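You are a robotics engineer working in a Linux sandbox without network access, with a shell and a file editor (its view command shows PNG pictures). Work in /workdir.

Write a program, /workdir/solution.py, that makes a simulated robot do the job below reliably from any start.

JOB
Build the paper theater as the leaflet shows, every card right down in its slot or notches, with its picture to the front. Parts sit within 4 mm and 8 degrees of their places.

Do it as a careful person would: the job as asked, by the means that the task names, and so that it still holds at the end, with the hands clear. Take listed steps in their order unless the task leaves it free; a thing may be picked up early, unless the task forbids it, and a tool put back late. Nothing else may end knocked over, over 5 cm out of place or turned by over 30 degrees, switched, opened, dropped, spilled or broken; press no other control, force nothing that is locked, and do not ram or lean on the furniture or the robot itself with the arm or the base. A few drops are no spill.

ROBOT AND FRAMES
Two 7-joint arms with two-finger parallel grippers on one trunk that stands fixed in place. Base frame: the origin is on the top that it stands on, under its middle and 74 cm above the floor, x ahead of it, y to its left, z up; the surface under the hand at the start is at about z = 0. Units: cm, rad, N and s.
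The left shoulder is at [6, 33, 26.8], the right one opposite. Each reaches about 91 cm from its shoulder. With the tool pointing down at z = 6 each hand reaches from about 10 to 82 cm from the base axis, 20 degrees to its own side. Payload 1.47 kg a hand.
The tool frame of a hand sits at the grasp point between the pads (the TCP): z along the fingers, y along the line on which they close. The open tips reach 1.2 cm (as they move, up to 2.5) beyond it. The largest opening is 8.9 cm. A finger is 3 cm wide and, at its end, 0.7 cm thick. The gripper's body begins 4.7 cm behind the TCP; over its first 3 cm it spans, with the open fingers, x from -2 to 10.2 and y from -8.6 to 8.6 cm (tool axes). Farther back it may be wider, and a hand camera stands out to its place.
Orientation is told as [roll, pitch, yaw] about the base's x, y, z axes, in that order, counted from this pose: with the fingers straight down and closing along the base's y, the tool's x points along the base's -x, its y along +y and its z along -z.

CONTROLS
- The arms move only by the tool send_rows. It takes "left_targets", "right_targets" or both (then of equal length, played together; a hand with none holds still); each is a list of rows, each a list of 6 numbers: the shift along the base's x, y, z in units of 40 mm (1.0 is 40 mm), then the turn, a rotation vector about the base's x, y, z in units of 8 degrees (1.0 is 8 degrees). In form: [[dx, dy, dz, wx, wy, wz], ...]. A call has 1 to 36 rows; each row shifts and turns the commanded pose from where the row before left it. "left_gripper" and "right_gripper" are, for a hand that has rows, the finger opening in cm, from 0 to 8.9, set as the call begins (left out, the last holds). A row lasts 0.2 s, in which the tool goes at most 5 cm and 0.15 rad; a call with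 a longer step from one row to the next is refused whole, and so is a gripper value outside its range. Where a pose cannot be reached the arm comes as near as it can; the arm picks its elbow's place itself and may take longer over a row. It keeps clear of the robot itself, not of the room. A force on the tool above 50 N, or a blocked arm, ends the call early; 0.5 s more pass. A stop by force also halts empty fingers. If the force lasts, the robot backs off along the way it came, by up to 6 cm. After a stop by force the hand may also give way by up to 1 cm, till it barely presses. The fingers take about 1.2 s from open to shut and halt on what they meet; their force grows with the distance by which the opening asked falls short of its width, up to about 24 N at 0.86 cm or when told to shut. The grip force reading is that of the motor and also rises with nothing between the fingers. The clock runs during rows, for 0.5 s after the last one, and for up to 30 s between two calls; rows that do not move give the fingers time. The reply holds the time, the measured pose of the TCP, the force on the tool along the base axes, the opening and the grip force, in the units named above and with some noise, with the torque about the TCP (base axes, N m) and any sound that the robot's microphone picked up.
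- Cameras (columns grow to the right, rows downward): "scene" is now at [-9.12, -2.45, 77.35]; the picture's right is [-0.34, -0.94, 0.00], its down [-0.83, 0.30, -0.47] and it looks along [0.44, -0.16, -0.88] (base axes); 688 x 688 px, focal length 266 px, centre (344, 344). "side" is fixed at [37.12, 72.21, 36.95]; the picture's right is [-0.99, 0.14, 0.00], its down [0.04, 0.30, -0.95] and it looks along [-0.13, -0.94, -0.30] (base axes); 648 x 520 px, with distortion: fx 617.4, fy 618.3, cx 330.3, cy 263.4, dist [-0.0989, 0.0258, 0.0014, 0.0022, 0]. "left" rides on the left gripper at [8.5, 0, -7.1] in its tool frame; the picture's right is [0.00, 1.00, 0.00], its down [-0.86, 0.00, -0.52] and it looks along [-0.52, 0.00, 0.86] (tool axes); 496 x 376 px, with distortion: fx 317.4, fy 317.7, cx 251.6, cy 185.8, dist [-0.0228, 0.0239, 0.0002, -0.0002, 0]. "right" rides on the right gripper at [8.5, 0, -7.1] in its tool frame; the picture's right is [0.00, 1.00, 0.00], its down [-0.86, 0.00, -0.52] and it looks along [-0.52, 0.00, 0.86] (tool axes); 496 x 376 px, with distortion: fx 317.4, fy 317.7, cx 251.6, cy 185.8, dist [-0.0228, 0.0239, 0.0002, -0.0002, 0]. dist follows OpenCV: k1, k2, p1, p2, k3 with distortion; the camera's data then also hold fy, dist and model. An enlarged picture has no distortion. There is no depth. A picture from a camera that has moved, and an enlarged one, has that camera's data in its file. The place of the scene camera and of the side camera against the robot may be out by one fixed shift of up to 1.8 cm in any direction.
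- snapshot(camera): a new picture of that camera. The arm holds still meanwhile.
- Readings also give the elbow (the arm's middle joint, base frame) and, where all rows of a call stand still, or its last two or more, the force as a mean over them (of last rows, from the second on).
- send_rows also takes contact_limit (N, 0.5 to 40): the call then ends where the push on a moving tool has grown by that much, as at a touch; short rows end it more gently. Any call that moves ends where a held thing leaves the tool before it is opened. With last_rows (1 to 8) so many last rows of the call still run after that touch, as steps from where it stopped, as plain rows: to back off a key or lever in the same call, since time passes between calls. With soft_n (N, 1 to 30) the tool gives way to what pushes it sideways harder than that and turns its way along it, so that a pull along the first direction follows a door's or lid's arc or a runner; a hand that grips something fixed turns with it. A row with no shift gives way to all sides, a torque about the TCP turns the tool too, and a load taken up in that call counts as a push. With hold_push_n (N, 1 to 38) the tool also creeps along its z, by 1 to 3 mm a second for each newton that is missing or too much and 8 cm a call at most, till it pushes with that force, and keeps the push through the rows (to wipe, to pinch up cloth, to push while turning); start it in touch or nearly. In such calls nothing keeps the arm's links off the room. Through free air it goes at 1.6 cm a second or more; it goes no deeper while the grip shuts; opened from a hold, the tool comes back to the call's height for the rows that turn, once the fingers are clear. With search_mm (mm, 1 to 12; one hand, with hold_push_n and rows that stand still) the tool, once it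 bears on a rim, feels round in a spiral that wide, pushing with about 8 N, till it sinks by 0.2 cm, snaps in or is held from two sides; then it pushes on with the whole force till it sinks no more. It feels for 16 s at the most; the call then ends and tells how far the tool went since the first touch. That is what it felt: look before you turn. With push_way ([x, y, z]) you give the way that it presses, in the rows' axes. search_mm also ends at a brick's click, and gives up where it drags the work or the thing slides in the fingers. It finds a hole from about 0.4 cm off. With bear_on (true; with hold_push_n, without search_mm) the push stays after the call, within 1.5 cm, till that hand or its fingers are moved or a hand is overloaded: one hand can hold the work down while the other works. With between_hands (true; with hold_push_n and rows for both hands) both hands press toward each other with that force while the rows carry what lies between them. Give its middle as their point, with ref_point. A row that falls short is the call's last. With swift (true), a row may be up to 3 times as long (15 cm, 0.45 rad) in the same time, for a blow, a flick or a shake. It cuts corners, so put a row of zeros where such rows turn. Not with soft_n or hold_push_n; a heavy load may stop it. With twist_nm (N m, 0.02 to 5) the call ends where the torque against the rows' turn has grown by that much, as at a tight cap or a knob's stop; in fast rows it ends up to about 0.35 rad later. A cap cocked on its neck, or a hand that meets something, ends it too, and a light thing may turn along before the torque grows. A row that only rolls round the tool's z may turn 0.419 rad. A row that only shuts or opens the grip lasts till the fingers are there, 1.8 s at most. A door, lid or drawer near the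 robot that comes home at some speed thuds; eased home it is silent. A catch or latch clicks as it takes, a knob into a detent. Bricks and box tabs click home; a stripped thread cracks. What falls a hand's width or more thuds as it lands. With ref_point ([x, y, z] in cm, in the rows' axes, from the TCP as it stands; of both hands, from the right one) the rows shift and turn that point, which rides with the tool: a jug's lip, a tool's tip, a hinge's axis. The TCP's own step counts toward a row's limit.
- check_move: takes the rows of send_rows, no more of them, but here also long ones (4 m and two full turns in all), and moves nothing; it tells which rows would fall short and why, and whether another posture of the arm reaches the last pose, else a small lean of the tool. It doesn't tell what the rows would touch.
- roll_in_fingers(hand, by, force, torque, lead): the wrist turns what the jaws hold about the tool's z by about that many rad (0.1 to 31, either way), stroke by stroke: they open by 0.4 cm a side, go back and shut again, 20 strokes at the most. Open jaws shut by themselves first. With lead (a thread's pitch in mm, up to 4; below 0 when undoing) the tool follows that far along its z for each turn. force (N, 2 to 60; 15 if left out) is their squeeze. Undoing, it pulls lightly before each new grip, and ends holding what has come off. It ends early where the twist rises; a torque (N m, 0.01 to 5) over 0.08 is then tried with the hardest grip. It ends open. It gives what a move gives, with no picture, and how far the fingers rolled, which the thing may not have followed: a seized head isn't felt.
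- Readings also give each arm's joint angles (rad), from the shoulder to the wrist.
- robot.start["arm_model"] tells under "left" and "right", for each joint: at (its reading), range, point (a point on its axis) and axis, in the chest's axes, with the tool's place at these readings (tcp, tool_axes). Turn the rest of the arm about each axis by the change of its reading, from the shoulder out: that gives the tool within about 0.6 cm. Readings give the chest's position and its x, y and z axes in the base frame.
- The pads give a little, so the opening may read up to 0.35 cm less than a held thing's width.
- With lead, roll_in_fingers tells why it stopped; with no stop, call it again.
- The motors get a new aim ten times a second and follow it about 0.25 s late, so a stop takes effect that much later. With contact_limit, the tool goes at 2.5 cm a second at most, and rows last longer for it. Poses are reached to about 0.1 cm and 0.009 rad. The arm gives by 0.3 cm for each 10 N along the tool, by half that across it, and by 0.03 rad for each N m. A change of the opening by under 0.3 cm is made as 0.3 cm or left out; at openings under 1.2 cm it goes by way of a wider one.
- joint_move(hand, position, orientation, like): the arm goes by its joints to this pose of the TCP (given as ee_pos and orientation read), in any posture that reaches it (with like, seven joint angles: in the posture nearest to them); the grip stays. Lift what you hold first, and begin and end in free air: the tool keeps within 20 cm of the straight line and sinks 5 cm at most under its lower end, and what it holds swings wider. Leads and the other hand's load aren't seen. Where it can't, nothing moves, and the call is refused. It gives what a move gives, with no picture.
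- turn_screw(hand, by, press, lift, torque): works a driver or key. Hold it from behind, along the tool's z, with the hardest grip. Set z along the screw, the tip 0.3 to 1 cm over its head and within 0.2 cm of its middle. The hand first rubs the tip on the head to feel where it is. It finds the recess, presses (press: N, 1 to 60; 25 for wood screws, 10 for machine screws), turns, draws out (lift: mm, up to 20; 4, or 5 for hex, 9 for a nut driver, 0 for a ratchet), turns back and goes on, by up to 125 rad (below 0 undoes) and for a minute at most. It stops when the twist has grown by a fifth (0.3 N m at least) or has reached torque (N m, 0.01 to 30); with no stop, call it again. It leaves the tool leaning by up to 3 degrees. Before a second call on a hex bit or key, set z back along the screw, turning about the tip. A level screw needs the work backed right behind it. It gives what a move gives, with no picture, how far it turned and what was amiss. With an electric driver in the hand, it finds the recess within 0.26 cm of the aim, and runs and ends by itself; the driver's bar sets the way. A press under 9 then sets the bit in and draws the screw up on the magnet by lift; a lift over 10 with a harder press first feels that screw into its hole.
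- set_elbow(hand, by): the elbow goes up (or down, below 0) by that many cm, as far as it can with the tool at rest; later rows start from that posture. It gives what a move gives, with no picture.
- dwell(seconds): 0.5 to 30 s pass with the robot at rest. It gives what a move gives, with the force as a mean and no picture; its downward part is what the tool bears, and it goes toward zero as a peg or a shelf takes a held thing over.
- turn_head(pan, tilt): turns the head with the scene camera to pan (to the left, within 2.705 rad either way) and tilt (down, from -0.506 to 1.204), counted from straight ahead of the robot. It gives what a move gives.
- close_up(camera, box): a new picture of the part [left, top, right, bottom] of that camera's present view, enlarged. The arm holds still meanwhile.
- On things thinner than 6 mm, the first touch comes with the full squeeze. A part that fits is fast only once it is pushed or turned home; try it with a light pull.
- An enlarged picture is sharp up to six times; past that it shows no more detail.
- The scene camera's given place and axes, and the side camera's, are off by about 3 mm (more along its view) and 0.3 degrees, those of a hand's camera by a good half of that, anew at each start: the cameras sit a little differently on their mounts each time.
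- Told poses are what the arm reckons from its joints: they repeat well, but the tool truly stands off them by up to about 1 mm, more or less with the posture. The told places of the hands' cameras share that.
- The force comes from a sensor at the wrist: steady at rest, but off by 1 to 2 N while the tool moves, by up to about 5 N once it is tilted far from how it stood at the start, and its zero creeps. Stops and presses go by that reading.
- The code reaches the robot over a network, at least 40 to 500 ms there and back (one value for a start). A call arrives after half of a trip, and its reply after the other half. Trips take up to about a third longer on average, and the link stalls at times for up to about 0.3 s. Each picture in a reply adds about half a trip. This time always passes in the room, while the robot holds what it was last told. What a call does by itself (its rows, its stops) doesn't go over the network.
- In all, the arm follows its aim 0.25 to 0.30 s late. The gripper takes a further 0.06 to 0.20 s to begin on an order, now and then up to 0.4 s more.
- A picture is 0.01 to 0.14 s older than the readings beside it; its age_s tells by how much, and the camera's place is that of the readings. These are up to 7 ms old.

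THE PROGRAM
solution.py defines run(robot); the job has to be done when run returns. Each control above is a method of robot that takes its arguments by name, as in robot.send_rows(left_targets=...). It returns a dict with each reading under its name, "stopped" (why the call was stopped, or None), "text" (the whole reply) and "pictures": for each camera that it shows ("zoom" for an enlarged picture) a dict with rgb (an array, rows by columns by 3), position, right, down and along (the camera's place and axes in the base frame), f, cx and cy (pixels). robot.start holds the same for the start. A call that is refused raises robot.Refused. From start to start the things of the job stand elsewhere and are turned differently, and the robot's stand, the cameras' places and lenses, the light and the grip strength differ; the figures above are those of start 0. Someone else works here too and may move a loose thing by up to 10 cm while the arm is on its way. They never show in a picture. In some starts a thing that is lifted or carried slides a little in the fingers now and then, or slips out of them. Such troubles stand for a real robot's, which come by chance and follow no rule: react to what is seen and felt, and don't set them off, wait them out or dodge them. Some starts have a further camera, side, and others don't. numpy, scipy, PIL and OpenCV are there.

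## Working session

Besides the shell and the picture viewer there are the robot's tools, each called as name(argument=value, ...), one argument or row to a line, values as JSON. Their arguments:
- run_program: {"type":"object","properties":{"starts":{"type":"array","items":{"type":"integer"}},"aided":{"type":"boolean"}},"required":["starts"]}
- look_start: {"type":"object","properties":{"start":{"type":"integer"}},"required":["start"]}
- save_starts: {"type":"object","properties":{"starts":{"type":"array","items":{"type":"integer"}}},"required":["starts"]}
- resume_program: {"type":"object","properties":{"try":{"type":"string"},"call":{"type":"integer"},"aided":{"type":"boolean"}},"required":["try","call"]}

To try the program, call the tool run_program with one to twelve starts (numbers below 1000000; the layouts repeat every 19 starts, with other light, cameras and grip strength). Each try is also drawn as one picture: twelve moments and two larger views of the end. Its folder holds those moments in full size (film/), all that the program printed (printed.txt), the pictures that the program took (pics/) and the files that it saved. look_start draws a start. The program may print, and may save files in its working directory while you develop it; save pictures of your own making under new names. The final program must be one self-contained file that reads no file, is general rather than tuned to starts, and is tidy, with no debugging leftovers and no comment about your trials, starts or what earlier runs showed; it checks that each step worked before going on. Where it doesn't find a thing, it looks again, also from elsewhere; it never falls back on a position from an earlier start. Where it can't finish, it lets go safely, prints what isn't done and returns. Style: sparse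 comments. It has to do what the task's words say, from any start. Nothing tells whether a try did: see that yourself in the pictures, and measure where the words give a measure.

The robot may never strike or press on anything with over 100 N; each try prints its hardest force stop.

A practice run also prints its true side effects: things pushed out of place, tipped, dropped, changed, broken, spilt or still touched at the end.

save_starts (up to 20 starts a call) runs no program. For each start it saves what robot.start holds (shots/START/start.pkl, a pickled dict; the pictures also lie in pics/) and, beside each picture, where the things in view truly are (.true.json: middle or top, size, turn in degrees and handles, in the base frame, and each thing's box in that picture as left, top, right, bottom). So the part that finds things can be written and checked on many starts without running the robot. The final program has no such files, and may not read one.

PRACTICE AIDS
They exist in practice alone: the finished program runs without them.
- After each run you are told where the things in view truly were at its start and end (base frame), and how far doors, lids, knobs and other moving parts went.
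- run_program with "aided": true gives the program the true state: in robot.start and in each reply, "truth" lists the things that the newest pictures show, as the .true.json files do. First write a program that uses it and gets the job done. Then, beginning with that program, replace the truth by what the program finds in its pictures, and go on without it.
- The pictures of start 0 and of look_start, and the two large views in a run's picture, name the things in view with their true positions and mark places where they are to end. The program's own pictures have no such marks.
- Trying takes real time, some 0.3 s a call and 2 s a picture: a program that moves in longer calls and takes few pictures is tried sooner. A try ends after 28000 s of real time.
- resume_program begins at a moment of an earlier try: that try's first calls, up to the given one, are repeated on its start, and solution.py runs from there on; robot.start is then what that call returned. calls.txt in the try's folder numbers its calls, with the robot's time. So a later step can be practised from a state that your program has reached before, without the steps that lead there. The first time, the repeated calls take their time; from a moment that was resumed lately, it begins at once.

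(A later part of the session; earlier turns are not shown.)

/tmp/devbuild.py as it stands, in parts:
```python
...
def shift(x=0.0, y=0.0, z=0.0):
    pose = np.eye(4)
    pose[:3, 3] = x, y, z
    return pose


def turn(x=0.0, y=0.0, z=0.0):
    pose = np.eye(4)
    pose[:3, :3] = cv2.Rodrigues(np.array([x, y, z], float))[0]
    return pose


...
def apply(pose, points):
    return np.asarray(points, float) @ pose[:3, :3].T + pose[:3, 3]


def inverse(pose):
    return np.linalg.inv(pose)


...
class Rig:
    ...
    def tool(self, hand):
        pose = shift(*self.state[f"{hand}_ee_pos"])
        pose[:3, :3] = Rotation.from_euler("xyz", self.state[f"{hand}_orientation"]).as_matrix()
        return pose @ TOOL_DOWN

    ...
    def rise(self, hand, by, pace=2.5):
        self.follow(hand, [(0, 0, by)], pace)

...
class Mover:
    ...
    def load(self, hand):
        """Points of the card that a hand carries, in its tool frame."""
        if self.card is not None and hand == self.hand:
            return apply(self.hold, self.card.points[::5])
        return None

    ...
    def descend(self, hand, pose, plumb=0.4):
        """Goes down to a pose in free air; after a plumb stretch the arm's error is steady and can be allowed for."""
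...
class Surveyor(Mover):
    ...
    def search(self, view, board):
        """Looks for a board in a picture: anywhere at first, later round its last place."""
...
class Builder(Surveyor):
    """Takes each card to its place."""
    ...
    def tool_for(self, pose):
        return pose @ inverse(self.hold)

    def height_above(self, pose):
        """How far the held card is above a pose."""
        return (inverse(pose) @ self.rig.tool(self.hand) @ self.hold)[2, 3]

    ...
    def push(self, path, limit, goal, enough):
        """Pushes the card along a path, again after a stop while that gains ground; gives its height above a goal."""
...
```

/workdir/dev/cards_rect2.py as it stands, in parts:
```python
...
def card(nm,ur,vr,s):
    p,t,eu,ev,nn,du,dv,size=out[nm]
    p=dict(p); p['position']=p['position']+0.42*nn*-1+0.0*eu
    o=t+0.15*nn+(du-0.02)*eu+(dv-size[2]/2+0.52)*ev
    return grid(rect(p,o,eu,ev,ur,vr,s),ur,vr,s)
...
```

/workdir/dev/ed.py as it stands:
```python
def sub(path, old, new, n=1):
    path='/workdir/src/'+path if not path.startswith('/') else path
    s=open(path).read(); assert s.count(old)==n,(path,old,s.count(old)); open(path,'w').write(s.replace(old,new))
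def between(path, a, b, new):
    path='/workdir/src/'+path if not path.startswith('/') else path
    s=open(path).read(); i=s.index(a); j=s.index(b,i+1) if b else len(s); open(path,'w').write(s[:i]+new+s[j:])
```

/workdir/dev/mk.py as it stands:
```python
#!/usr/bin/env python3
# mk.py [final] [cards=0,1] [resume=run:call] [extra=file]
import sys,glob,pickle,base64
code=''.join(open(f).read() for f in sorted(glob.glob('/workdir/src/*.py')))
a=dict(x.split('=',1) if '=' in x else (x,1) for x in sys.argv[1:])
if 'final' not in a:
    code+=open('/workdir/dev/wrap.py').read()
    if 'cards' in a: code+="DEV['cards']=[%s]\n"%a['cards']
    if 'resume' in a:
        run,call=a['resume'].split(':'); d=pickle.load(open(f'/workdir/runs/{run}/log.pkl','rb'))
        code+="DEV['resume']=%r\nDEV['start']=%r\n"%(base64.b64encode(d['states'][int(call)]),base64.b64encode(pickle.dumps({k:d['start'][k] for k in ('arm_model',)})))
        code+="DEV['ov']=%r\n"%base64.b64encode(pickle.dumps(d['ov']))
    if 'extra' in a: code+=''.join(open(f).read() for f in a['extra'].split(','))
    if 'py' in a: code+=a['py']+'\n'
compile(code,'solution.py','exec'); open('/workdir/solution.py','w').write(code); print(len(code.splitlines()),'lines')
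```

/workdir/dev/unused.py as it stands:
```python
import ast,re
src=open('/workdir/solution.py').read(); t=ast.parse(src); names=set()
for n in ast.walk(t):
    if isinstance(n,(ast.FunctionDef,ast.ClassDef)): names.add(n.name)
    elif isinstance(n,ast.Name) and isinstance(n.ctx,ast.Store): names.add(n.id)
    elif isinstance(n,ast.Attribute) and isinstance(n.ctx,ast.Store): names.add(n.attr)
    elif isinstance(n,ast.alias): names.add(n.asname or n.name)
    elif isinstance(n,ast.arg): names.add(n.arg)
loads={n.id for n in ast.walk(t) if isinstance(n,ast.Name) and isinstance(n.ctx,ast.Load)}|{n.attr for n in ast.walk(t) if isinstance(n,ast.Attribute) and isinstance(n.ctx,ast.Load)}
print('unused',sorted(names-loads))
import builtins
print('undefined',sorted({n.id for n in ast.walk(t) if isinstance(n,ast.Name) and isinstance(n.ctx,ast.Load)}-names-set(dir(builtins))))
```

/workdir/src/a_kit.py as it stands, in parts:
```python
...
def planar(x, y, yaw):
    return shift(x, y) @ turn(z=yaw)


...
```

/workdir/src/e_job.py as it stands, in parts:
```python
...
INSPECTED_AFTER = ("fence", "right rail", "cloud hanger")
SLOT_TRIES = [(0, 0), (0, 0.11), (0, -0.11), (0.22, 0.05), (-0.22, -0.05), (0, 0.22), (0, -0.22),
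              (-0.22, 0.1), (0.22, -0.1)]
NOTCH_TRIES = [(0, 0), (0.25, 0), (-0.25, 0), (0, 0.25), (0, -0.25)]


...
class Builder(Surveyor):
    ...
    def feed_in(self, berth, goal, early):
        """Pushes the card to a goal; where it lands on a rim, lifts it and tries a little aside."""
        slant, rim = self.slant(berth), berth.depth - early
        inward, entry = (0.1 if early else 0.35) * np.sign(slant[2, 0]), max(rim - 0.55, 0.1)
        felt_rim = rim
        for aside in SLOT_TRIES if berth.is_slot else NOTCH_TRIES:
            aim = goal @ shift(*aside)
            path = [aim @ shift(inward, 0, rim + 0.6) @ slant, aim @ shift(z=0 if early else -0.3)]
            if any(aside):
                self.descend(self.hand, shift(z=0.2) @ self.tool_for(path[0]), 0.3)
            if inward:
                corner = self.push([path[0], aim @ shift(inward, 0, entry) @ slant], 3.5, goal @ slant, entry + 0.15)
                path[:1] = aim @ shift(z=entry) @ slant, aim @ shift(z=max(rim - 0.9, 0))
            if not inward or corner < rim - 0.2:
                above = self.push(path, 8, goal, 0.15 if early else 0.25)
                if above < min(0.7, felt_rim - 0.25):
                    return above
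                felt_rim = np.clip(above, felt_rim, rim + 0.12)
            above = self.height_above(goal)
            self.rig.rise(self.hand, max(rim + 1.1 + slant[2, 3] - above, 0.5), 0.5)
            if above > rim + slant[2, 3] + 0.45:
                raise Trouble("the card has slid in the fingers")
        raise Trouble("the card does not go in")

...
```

```bash
cd /workdir; python3 - <<'E'
import pickle,numpy as np
d=pickle.load(open('runs/075_start156/log.pkl','rb'))
for n,name,k,r in d['log']:
    if (148<=n<=165 or 179<=n<=180) and 'right_ee_pos' in r:
        print(n,name,r['right_ee_pos'],r['right_orientation'],r['right_ft_force'],r['right_ft_torque'],(r.get('stopped') or '')[:110])
for e in d['log'][::-1]:
    if 'truth' in e[3]:
        print(e[0],[{a:b for a,b in t.items() if a in('name','centre','yaw','tilt')} for t in e[3]['truth'] if t['name'][:4] in('hill','thea','nigh')]); break
E
sed -n 20,63p src/d_rig.py
python3 - <<'E'
# how often did a long card's corner go in but the rest not?
import glob,re
n=0;multi=0
for f in sorted(glob.glob('/workdir/runs/0[4-7]*/log.txt')):
    cur=None;cnt=0;c8=0
    for l in open(f):
        if l.startswith('=='): cur=l.split('#')[0][3:].strip();cnt=0;seq=''
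        elif 'show' in l: seq=''
        elif ' line ' in l and cur:
            lim=l.split()[-1]
            if lim=='3.5': seq+='c' if 'ok' in l else 'C'
            if lim=='8': seq+='p' if 'ok' in l else 'P'
        elif l.startswith('  fed') or 'feed_in:' in l:
            if cur and seq[:1] in 'cC' and seq:
                n+=1
                if re.search('[pP][cC]',seq) or re.search('CC[cC]',seq): multi+=1; print(f[14:30],cur,seq,l.strip()[:60])
print(n,multi)
E
```

```text
148 send_rows [12.16, 3.43, 12.92] [-0.126, -0.124, -1.567] [0.2, 0.1, -0.3] [-0.02, 0.01, 0.02] 
150 send_rows [12.07, 3.24, 11.85] [-0.117, -0.122, -1.576] [0.3, 0.2, 0.4] [0.0, 0.09, 0.01] stopped in row 13 (right hand): the force on the tool changed by as much as was asked; the commanded pose now 
151 send_rows [12.1, 3.31, 11.9] [-0.117, -0.131, -1.577] [0.4, -0.2, 0.2] [-0.02, 0.06, 0.01] stopped in row 3 (right hand): the force on the tool changed by as much as was asked; the commanded pose now l
152 send_rows [12.08, 3.23, 12.81] [-0.117, -0.131, -1.576] [0.2, 0.2, -0.6] [-0.03, 0.03, 0.02] 
153 send_rows [11.99, 3.27, 12.53] [-0.117, -0.133, -1.576] [0.3, 0.1, -0.6] [0.01, 0.05, 0.0] 
154 send_rows [11.92, 3.22, 11.45] [-0.126, -0.122, -1.576] [0.1, 0.2, -0.3] [-0.01, 0.05, 0.02] 
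155 send_rows [11.93, 2.9, 11.46] [-0.126, -0.077, -1.578] [0.3, -0.1, 0.7] [-0.05, 0.03, 0.01] stopped in row 11 (right hand): the force on the tool changed by as much as was asked; the commanded pose now 
156 send_rows [12.05, 2.9, 11.41] [-0.124, -0.071, -1.576] [1.4, -0.5, 6.4] [-0.36, 0.03, 0.08] 
157 send_rows [11.97, 2.78, 12.69] [-0.126, -0.064, -1.576] [0.2, 0.0, -0.6] [0.02, 0.03, 0.01] 
158 send_rows [12.3, 3.29, 12.5] [-0.126, -0.119, -1.576] [0.3, 0.0, -0.5] [0.0, 0.06, 0.01] 
159 send_rows [12.2, 3.22, 11.89] [-0.125, -0.127, -1.567] [0.3, 0.2, 0.1] [0.02, 0.03, 0.02] stopped in row 8 (right hand): the force on the tool changed by as much as was asked; the commanded pose now l
160 send_rows [12.22, 3.23, 11.88] [-0.125, -0.127, -1.567] [0.3, 0.1, 0.0] [0.03, 0.04, 0.01] stopped in row 3 (right hand): the force on the tool changed by as much as was asked; the commanded pose now l
161 send_rows [12.22, 3.25, 12.86] [-0.125, -0.127, -1.567] [0.3, 0.2, -0.6] [-0.01, 0.05, 0.01] 
162 send_rows [12.09, 3.46, 12.56] [-0.125, -0.127, -1.567] [0.3, 0.0, -0.4] [0.01, 0.04, 0.01] 
163 send_rows [12.02, 3.51, 11.61] [-0.126, -0.127, -1.576] [0.4, 0.0, -0.3] [-0.01, 0.06, 0.01] stopped in row 10 (right hand): the force on the tool changed by as much as was asked; the commanded pose now 
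164 send_rows [12.03, 3.51, 11.6] [-0.126, -0.127, -1.576] [0.3, -0.1, 0.0] [-0.01, 0.07, 0.02] stopped in row 2 (right hand): the force on the tool changed by as much as was asked; the commanded pose now l
165 send_rows [12.0, 3.45, 12.85] [-0.126, -0.127, -1.576] [0.2, 0.0, -0.5] [0.03, 0.05, 0.0] 
179 send_rows [11.94, 3.07, 11.64] [-0.127, -0.129, -1.576] [0.1, 0.2, 0.2] [0.06, 0.0, 0.02] stopped in row 10 (right hand): the force on the tool changed by as much as was asked; the commanded pose now 
180 send_rows [11.92, 3.09, 11.67] [-0.128, -0.128, -1.577] [0.2, 0.1, 0.8] [0.07, 0.0, 0.02] stopped in row 2 (right hand): the force on the tool changed by as much as was asked; the commanded pose now l
197 [{'name': 'theater base', 'centre': [14.4, 0.3, 1.1], 'yaw': 89.0, 'tilt': 0}, {'name': 'night sky card', 'centre': [8.4, 0.5, 7.7], 'yaw': 89.0, 'tilt': 0}, {'name': 'hill card', 'centre': [11.4, 0.6, 6.4], 'yaw': 89.0, 'tilt': 7}]
            reply = getattr(self.robot, control)(**arguments)
        except self.robot.Refused as refusal:
            raise Trouble(f"{control} was refused: {refusal}") from refusal
        self.state.update(reply)
        return reply

    def tool(self, hand):
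        pose = shift(*self.state[f"{hand}_ee_pos"])
        pose[:3, :3] = Rotation.from_euler("xyz", self.state[f"{hand}_orientation"]).as_matrix()
        return pose @ TOOL_DOWN

    def joints(self, hand):
        return np.array(self.state[f"{hand}_joint angles"])

    def opening(self, hand):
        return self.state[f"{hand}_opening"]

    def rows(self, hand, rows, **options):
        """Sends rows; tells whether all of them were played."""
        options = {name: value for name, value in options.items() if value is not None}
        for first in range(0, len(rows), 36):
            options[f"{hand}_targets"] = np.asarray(rows[first:first + 36], float).tolist()
            if self.call("send_rows", **options)["stopped"]:
                return False
        return True

    def steps(self, hand, poses, pace):
        """Rows that go straight from pose to pose, so many cm each, and the poses that they pass."""
        rows, passed = [], [self.aim[hand]]
        for end in poses:
            start = passed[-1]
            way, twist = end[:3, 3] - start[:3, 3], rotvec(end @ inverse(start))
            count = max(1, math.ceil(norm(way) / pace), math.ceil(norm(twist) / min(0.12, 0.06 * pace)))
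            path = np.round(np.linspace(0, np.r_[way, twist], count + 1) / ROW_GRAIN) * ROW_GRAIN
            rows.extend(np.diff(path, axis=0) / ROW_UNIT)
            passed += [shift(*start[:3, 3]) @ nudge(move) @ shift(*-start[:3, 3]) @ start for move in path[1:]]
        return rows, passed

    def settle(self, hand, aim):
        """Notes where the arm now aims, which its readings show only roughly; tells whether it is there."""
        there = are_close(aim, self.tool(hand), 0.6, 0.025)
        self.aim[hand] = aim if there else self.tool(hand)
        return there

041_start62/log. fence CCCCCCCCCCCCCCCCCC ! #474 feed_in: Trouble the card does not go in
041_start62/log. fence CCCCCCCCCCCCCCCCCC ! #528 feed_in: Trouble the card does not go in
041_start62/log. fence CCCCCCCCCCCCCCCCCC ! #598 feed_in: Trouble the card does not go in
041_start62/log. fence CCCCCCCCCCCCCCCCCC ! #642 feed_in: Trouble the card does not go in
041_start62/log. fence CCCCCCCCCCCCCCCCCC ! #734 feed_in: Trouble the card does not go in
041_start62/log. fence CCCCCCCCCCCCCCCCCC ! #811 feed_in: Trouble the card does not go in
041_start62/log. fence CCCCcp fed 0.11
041_start62/log. fence CCCCCCCCCCCCCCCCCC ! #900 feed_in: Trouble the card does not go in
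041_start62/log. fence CCCCCCCCCCCCCCCCCC ! #954 feed_in: Trouble the card does not go in
044_start73/log. hill CCCCcp fed 0.05
044_start74/log. stage arch CCcp fed -0.05
044_start77/log. hill CCCCCCCCCCCCCCCCCC ! #292 feed_in: Trouble the card does not go in
044_start77/log. hill CCCCCpCCCCCCCCcpCC ! #336 feed_in: Trouble the card does not go in
044_start77/log. stage arch cPPcPPcPPP fed 0.43
044_start78/log. hill cPPcPPCcPPcPPCCPPPp fed -0.37
064_start104/log fence CCcP fed 0.02
064_start109/log stage arch CCCCcp fed -0.05
064_start111/log hill CCPPPPPCPPPPCcp fed -0.29
066_start115/log fence CCCCCCcP fed 0.03
066_start116/log fence CCcp fed 0.02
066_start120/log night sky cPPcP fed 0.01
075_start156/log hill CCcPpCCCCCCCCCCCCCC ! #185 feed_in: Trouble the card does not go in
122 22
```

```bash
cd /workdir; cat > dev/t_scan.py <<'E'
def scan_feed(self, berth, goal, early):
    slant, rim = self.slant(berth), berth.depth - early
    inward, entry = (0.1 if early else 0.35) * np.sign(slant[2, 0]), max(rim - 0.55, 0.1)
    c = -np.sign(slant[2, 0]) * self.card.half_foot
    for x, y, far in [(x, y, far) for x in (0, 0.12) for y in (0.11, 0.05) for far in (0, -0.12, 0.12)] + [(0, 0.16, 0), (0, 0, 0), (-0.12, 0.08, 0), (0, 0.08, -0.22), (0, 0.08, 0.22)]:
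        aim = goal @ shift(x, y) @ shift(c) @ turn(z=-far / (2 * c)) @ shift(-c)
        path = [aim @ shift(inward, 0, rim + 0.6) @ slant, aim]
        self.descend(self.hand, shift(z=0.2) @ self.tool_for(path[0]), 0.3)
        corner = self.push([path[0], aim @ shift(inward, 0, entry) @ slant], 3.5, goal @ slant, entry + 0.15)
        where = lambda: np.round(apply(inverse(goal) @ self.rig.tool(self.hand) @ self.hold, np.array([(c, 0, 0), (-c, 0, 0)])), 2).tolist()
        w1 = where(); above = w2 = None
        path[:1] = aim @ shift(z=entry) @ slant, aim @ shift(z=max(rim - 0.9, 0))
        if corner < rim - 0.2:
            above = round(self.push(path, 8, goal, 0.15), 2); w2 = where()
        print('SCAN', (x, y, far), 'corner %.2f' % corner, w1, 'above', above, w2)
        self.rig.rise(self.hand, max(rim + 1.1 + slant[2, 3] - self.height_above(goal), 0.5), 0.5)
    raise RuntimeError('enough')
Builder.feed_in = scan_feed
E
python3 dev/mk.py cards=0,1 resume=075_start156:132 extra=dev/t_scan.py
```

```text
2794 lines
```

resume_program(
  try="075_start156",
  call=132,
  aided=true,
)

```text
start 156: the program ran to its end; ended at 455 s after 87 calls; force stops 0; side effects: theater hills is still touched; picture: runs/076_start156/film.png
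truly, at the start (base frame, cm): theater base middle [14.4, 0.3, 1.1], turned 89.0 degrees; night sky card middle [33.5, -24.6, 7.5], turned -79.0 degrees; hill card middle [31.1, 26.7, 4.3], turned -104.0 degrees; pine tree card middle [27.1, -31.1, 5.2], turned -79.0 degrees; cottage card middle [23.1, 24.6, 4.4], turned -104.0 degrees; hedgehog card middle [25.3, -21.7, 3.2], turned -79.0 degrees; toadstool card middle [25.4, 33.3, 3.6], turned -104.0 degrees; fence card middle [19.1, -27.3, 2.4], turned -79.0 degrees; stage arch middle [34.8, 25.7, 7.5], turned -104.0 degrees; notched rail middle [20.6, 29.3, 2.2], turned -104.0 degrees; notched rail middle [22.6, -26.6, 2.2], turned -79.0 degrees; moon hanger middle [29.7, -25.3, 4.0], turned -79.0 degrees; cloud hanger middle [27.6, 27.5, 3.3], turned -104.0 degrees; leaflet middle [53.6, 6.9, 13.3], turned -93.0 degrees; black dauber middle [35.3, 48.5, 3.9], turned -105.0 degrees; pink dauber middle [35.3, 55.5, 3.9], turned -65.0 degrees
truly, at the end (base frame, cm): theater base middle [14.4, 0.3, 1.1], turned 90.0 degrees; night sky card middle [8.4, 0.3, 7.7], turned 90.0 degrees; hill card middle [11.1, 0.4, 7.4], turned 89.0 degrees; pine tree card middle [27.1, -31.1, 5.2], turned -79.0 degrees; cottage card middle [23.1, 24.6, 4.4], turned -104.0 degrees; hedgehog card middle [25.3, -21.7, 3.2], turned -79.0 degrees; toadstool card middle [25.4, 33.3, 3.6], turned -104.0 degrees; fence card middle [19.1, -27.3, 2.4], turned -79.0 degrees; stage arch middle [34.9, 25.7, 7.5], turned -104.0 degrees; notched rail middle [20.6, 29.3, 2.2], turned -104.0 degrees; notched rail middle [22.6, -26.6, 2.2], turned -79.0 degrees; moon hanger middle [29.7, -25.3, 4.0], turned -79.0 degrees; cloud hanger middle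 [27.6, 27.5, 3.3], turned -104.0 degrees; card holder middle [27.6, 27.5, 0.9], turned -104.0 degrees; card holder middle [26.1, -26.0, 0.9], turned -79.0 degrees; leaflet middle [53.6, 6.9, 13.3], turned -93.0 degrees
Traceback (most recent call last): TRUTH bad=11: night -0.00 0.00 0.00 y0 t0 | BAD hill 0.10 -0 END t455 calls 87 pics 6 cpu 3
```

```bash
cd /workdir; grep "SCAN\|show\|look\|TRUTH" runs/076_start156/log.txt | cut -c1-200
```

```text
  #3 look (26.11 -25.94 -79.24°) q1.00 n93 reach 0 d(0.11 0.04 0.13°)
  #5 look (26.10 -26.05 -79.33°) q0.93 n81 reach 0 d(0.10 -0.03 -0.08°)
  #12 show q0.95 d [ 0.569 -0.363] -3.64° raw [ 0.51 -0.34]
  #15 look (14.40 0.30 89.12°) q1.00 n212 reach 0 d(0.02 0.02 -0.11°)
  #17 look (14.42 0.27 89.05°) q1.00 n159 reach 0 d(-0.03 -0.02 -0.07°)
SCAN (0, 0.11, 0) corner 0.10 [[6.75, 0.18, 0.13], [-6.83, 0.2, 0.87]] above 0.36 [[6.95, 0.04, 0.33], [-6.65, 0.04, 0.39]]
SCAN (0, 0.11, -0.12) corner 0.19 [[6.75, 0.08, 0.2], [-6.83, -0.04, 0.98]] above 0.09 [[6.8, 0.13, 0.07], [-6.8, 0.06, 0.11]]
SCAN (0, 0.11, 0.12) corner 0.27 [[6.74, 0.16, 0.31], [-6.84, 0.27, 1.03]] above None None
SCAN (0, 0.05, 0) corner 0.60 [[6.69, -0.01, 0.59], [-6.89, 0.03, 1.42]] above None None
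SCAN (0, 0.05, -0.12) corner 0.08 [[6.73, 0.04, 0.11], [-6.85, -0.08, 0.86]] above 0.1 [[6.74, 0.08, 0.09], [-6.85, -0.05, 0.11]]
SCAN (0, 0.05, 0.12) corner 0.34 [[6.68, 0.06, 0.33], [-6.9, 0.24, 1.17]] above None None
SCAN (0.12, 0.11, 0) corner 0.43 [[6.91, 0.12, 0.46], [-6.67, 0.16, 1.19]] above None None
SCAN (0.12, 0.11, -0.12) corner 0.43 [[6.85, 0.22, 0.44], [-6.73, 0.02, 1.21]] above None None
SCAN (0.12, 0.11, 0.12) corner 0.42 [[6.88, 0.1, 0.46], [-6.7, 0.2, 1.17]] above None None
SCAN (0.12, 0.05, 0) corner 0.59 [[6.84, 0.0, 0.57], [-6.73, 0.01, 1.4]] above None None
SCAN (0.12, 0.05, -0.12) corner 0.41 [[6.85, 0.09, 0.43], [-6.73, -0.05, 1.19]] above None None
SCAN (0.12, 0.05, 0.12) corner 0.36 [[6.76, 0.12, 0.35], [-6.81, 0.23, 1.17]] above None None
SCAN (0, 0.16, 0) corner 0.27 [[6.69, 0.11, 0.25], [-6.89, 0.06, 1.09]] above None None
SCAN (0, 0, 0) corner 0.25 [[6.65, 0.07, 0.24], [-6.93, 0.03, 1.08]] above None None
SCAN (-0.12, 0.08, 0) corner 0.21 [[6.66, -0.04, 0.27], [-6.93, 0.02, 0.97]] above 0.37 [[7.09, -0.06, 0.41], [-6.51, -0.07, 0.34]]
SCAN (0, 0.08, -0.22) corner 0.15 [[6.72, 0.09, 0.16], [-6.85, -0.1, 0.95]] above 0.13 [[6.79, -0.0, 0.1], [-6.81, -0.14, 0.15]]
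SCAN (0, 0.08, 0.22) corner 0.30 [[6.72, 0.07, 0.3], [-6.86, 0.28, 1.11]] above None None
TRUTH bad=11: night -0.00 0.00 0.00 y0 t0 | BAD hill 0.10 -0.30 2.95 y-1 t8 | BAD pine -26.80 -13.90 -0.15 y-169 t0 | BAD cottage 20.90 -9.90 -0.15 y166 t0 | BAD hedgehog -20.80 -9.70 -0.20 y-169 t0 |
```

```bash
cd /workdir; grep -n "def planar" -A3 src/a_kit.py; python3 - <<'E'
import sys; sys.path.insert(0,'dev')
from ed import *
sub('e_job.py','''SLOT_TRIES = [(0, 0), (0, 0.11), (0, -0.11), (0.22, 0.05), (-0.22, -0.05), (0, 0.22), (0, -0.22),
              (-0.22, 0.1), (0.22, -0.1)]
NOTCH_TRIES = [(0, 0), (0.25, 0), (-0.25, 0), (0, 0.25), (0, -0.25)]
''','''# A try is (shift along the card, shift across it, yaw).
SLOT_TRIES = [(0, 0, 0), (0, 0.11, 0), (0, -0.11, 0), (0, 0, 0.012), (0, 0, -0.012), (0.22, 0.05, 0),
              (-0.22, -0.05, 0), (0, 0.22, 0), (0, -0.22, 0), (-0.22, 0.1, 0), (0.22, -0.1, 0),
              (0, 0.08, 0.012), (0, -0.08, -0.012), (0, 0.08, -0.012), (0, -0.08, 0.012)]
NOTCH_TRIES = [(0, 0, 0), (0.25, 0, 0), (-0.25, 0, 0), (0, 0.25, 0), (0, -0.25, 0)]
''')
sub('e_job.py','aim = goal @ shift(*aside)','aim = goal @ planar(*aside)')
E
sed -n 326,338p src/e_job.py; python3 dev/mk.py cards=0,1 resume=075_start156:132
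```

```text
68:def planar(x, y, yaw):
69-    return shift(x, y) @ turn(z=yaw)
70-
71-
# ---------------------------------------------------------------- the job

SEATED = 0.3
ATTEMPTS = 50
MOST_JOLTS = 3
INSPECTED_AFTER = ("fence", "right rail", "cloud hanger")
# A try is (shift along the card, shift across it, yaw).
SLOT_TRIES = [(0, 0, 0), (0, 0.11, 0), (0, -0.11, 0), (0, 0, 0.012), (0, 0, -0.012), (0.22, 0.05, 0),
              (-0.22, -0.05, 0), (0, 0.22, 0), (0, -0.22, 0), (-0.22, 0.1, 0), (0.22, -0.1, 0),
              (0, 0.08, 0.012), (0, -0.08, -0.012), (0, 0.08, -0.012), (0, -0.08, 0.012)]
NOTCH_TRIES = [(0, 0, 0), (0.25, 0, 0), (-0.25, 0, 0), (0, 0.25, 0), (0, -0.25, 0)]


2778 lines
```

resume_program(
  try="075_start156",
  call=132,
  aided=true,
)

```text
start 156: the program ran to its end; ended at 388 s after 44 calls; force stops 0; side effects: none; picture: runs/077_start156/film.png
truly, at the start (base frame, cm): theater base middle [14.4, 0.3, 1.1], turned 89.0 degrees; night sky card middle [33.5, -24.6, 7.5], turned -79.0 degrees; hill card middle [31.1, 26.7, 4.3], turned -104.0 degrees; pine tree card middle [27.1, -31.1, 5.2], turned -79.0 degrees; cottage card middle [23.1, 24.6, 4.4], turned -104.0 degrees; hedgehog card middle [25.3, -21.7, 3.2], turned -79.0 degrees; toadstool card middle [25.4, 33.3, 3.6], turned -104.0 degrees; fence card middle [19.1, -27.3, 2.4], turned -79.0 degrees; stage arch middle [34.8, 25.7, 7.5], turned -104.0 degrees; notched rail middle [20.6, 29.3, 2.2], turned -104.0 degrees; notched rail middle [22.6, -26.6, 2.2], turned -79.0 degrees; moon hanger middle [29.7, -25.3, 4.0], turned -79.0 degrees; cloud hanger middle [27.6, 27.5, 3.3], turned -104.0 degrees; leaflet middle [53.6, 6.9, 13.3], turned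 -93.0 degrees; black dauber middle [35.3, 48.5, 3.9], turned -105.0 degrees; pink dauber middle [35.3, 55.5, 3.9], turned -65.0 degrees
truly, at the end (base frame, cm): theater base middle [14.4, 0.3, 1.1], turned 89.0 degrees; night sky card middle [8.4, 0.5, 7.7], turned 89.0 degrees; hill card middle [10.8, 0.4, 4.5], turned 89.0 degrees; pine tree card middle [27.1, -31.1, 5.2], turned -79.0 degrees; cottage card middle [23.1, 24.6, 4.4], turned -104.0 degrees; hedgehog card middle [25.3, -21.7, 3.2], turned -79.0 degrees; toadstool card middle [25.4, 33.3, 3.6], turned -104.0 degrees; fence card middle [19.1, -27.3, 2.4], turned -79.0 degrees; stage arch middle [34.9, 25.7, 7.5], turned -104.0 degrees; notched rail middle [20.6, 29.3, 2.2], turned -104.0 degrees; notched rail middle [22.6, -26.6, 2.2], turned -79.0 degrees; moon hanger middle [29.7, -25.3, 4.0], turned -79.0 degrees; cloud hanger middle [27.6, 27.5, 3.3], turned -104.0 degrees; spray top middle [21.3, 62.5, 1.7], turned 90.0 degrees; dauber cap middle [14.3, 62.5, 1.0], turned 90.0 degrees; spritz bottle middle [28.3, 55.5, 4.0], turned -90.0 degrees
Not finished, because a card has left its place and could no TRUTH bad=10: night 0.12 0.00 0.00 y-0 t0 | hill 0.05 0.00 0 END t388 calls 44 pics 7 cpu 4
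```

```bash
cd /workdir; grep -v "look (" runs/077_start156/log.txt | cut -c1-200 | head -70
```

```text
== hill #0 t0 right cost 6.8 lean -0 u 2.4
  #12 show q0.96 d [0.228 0.035] -0.50° raw [0.17 0.07]
    #18 line STOP z2.69 err [-0.02 -0.02  0.45] [ 1. -2.  2.] F [0.1, 0.3, 0.1] 0.29 3.5
    #19 line STOP z2.70 err [-0.03 -0.03  0.45] [ 1. -1.  2.] F [0.0, 0.1, 0.1] 0.29 3.5
    #22 line ok   z2.22 err [-0.05 -0.08 -0.03] [-8.  1.  1.] F [-0.2, 0.2, -0.6] 0.29 3.5
    #23 line ok   z2.11 err [-0.   -0.07  0.36] [-5.  3.  1.] F [1.3, -0.8, 6.9] 0.29 8
    #26 line STOP z2.72 err [-0.07 -0.03  0.49] [3. 7. 5.] F [0.4, 0.1, 0.3] 0.29 3.5
    #27 line STOP z2.72 err [-0.07 -0.04  0.49] [3. 7. 5.] F [0.2, 0.2, 0.1] 0.29 3.5
    #30 line STOP z2.37 err [-0.01 -0.02  0.12] [ 3. -0.  1.] F [0.3, 0.3, -0.5] 0.29 3.5
    #31 line ok   z1.92 err [-0.06 -0.06  0.18] [-2.  6. -4.] F [0.0, 1.1, 2.0] 0.32 8
  fed 0.18
  press with right yaw 90 lean -0 tip [2.2 0.  7.5] cost 3.8
    #39 line STOP z10.61 err [ 0.02 -0.02 -0.56] [-0.  3.  2.] F [0.1, 0.0, 0.4] 0.0 4
  pressed
Not finished, because a card has left its place and could not be put back. Not in place: pine tree, cottage, hedgehog, toadstool, fence, stage arch, left rail, right rail, moon hanger, cloud hanger.
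TRUTH bad=10: night 0.12 0.00 0.00 y-0 t0 | hill 0.05 0.00 0.05 y-0 t0 | BAD pine -26.62 -14.33 -0.15 y-168 t0 | BAD cottage 21.02 -9.56 -0.15 y167 t0 | BAD hedgehog -20.65 -10.00 -0.20 y-168 t0 | BAD
END t388 calls 44 pics 7 cpu 4
```

```bash
cd /workdir; python3 dev/mk.py final; awk 'length>120' solution.py; python3 dev/unused.py; cp -r src bak/src_v19; diff solution.py runs/074_start156/solution.py
```

```text
2584 lines
unused ['_', 'run']
undefined ['refusal', 'trouble']
605c605
<             if cost < best.cost and pose[0, 3] > min(6, target[0] + 7.5):
---
>             if cost < best.cost and pose[0, 3] > 6:
2203,2207c2203,2205
< # A try is (shift along the card, shift across it, yaw).
< SLOT_TRIES = [(0, 0, 0), (0, 0.11, 0), (0, -0.11, 0), (0, 0, 0.012), (0, 0, -0.012), (0.22, 0.05, 0),
<               (-0.22, -0.05, 0), (0, 0.22, 0), (0, -0.22, 0), (-0.22, 0.1, 0), (0.22, -0.1, 0),
<               (0, 0.08, 0.012), (0, -0.08, -0.012), (0, 0.08, -0.012), (0, -0.08, 0.012)]
< NOTCH_TRIES = [(0, 0, 0), (0.25, 0, 0), (-0.25, 0, 0), (0, 0.25, 0), (0, -0.25, 0)]
---
> SLOT_TRIES = [(0, 0), (0, 0.11), (0, -0.11), (0.22, 0.05), (-0.22, -0.05), (0, 0.22), (0, -0.22),
>               (-0.22, 0.1), (0.22, -0.1)]
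> NOTCH_TRIES = [(0, 0), (0.25, 0), (-0.25, 0), (0, 0.25), (0, -0.25)]
2318c2316
<             aim = goal @ planar(*aside)
---
>             aim = goal @ shift(*aside)
```

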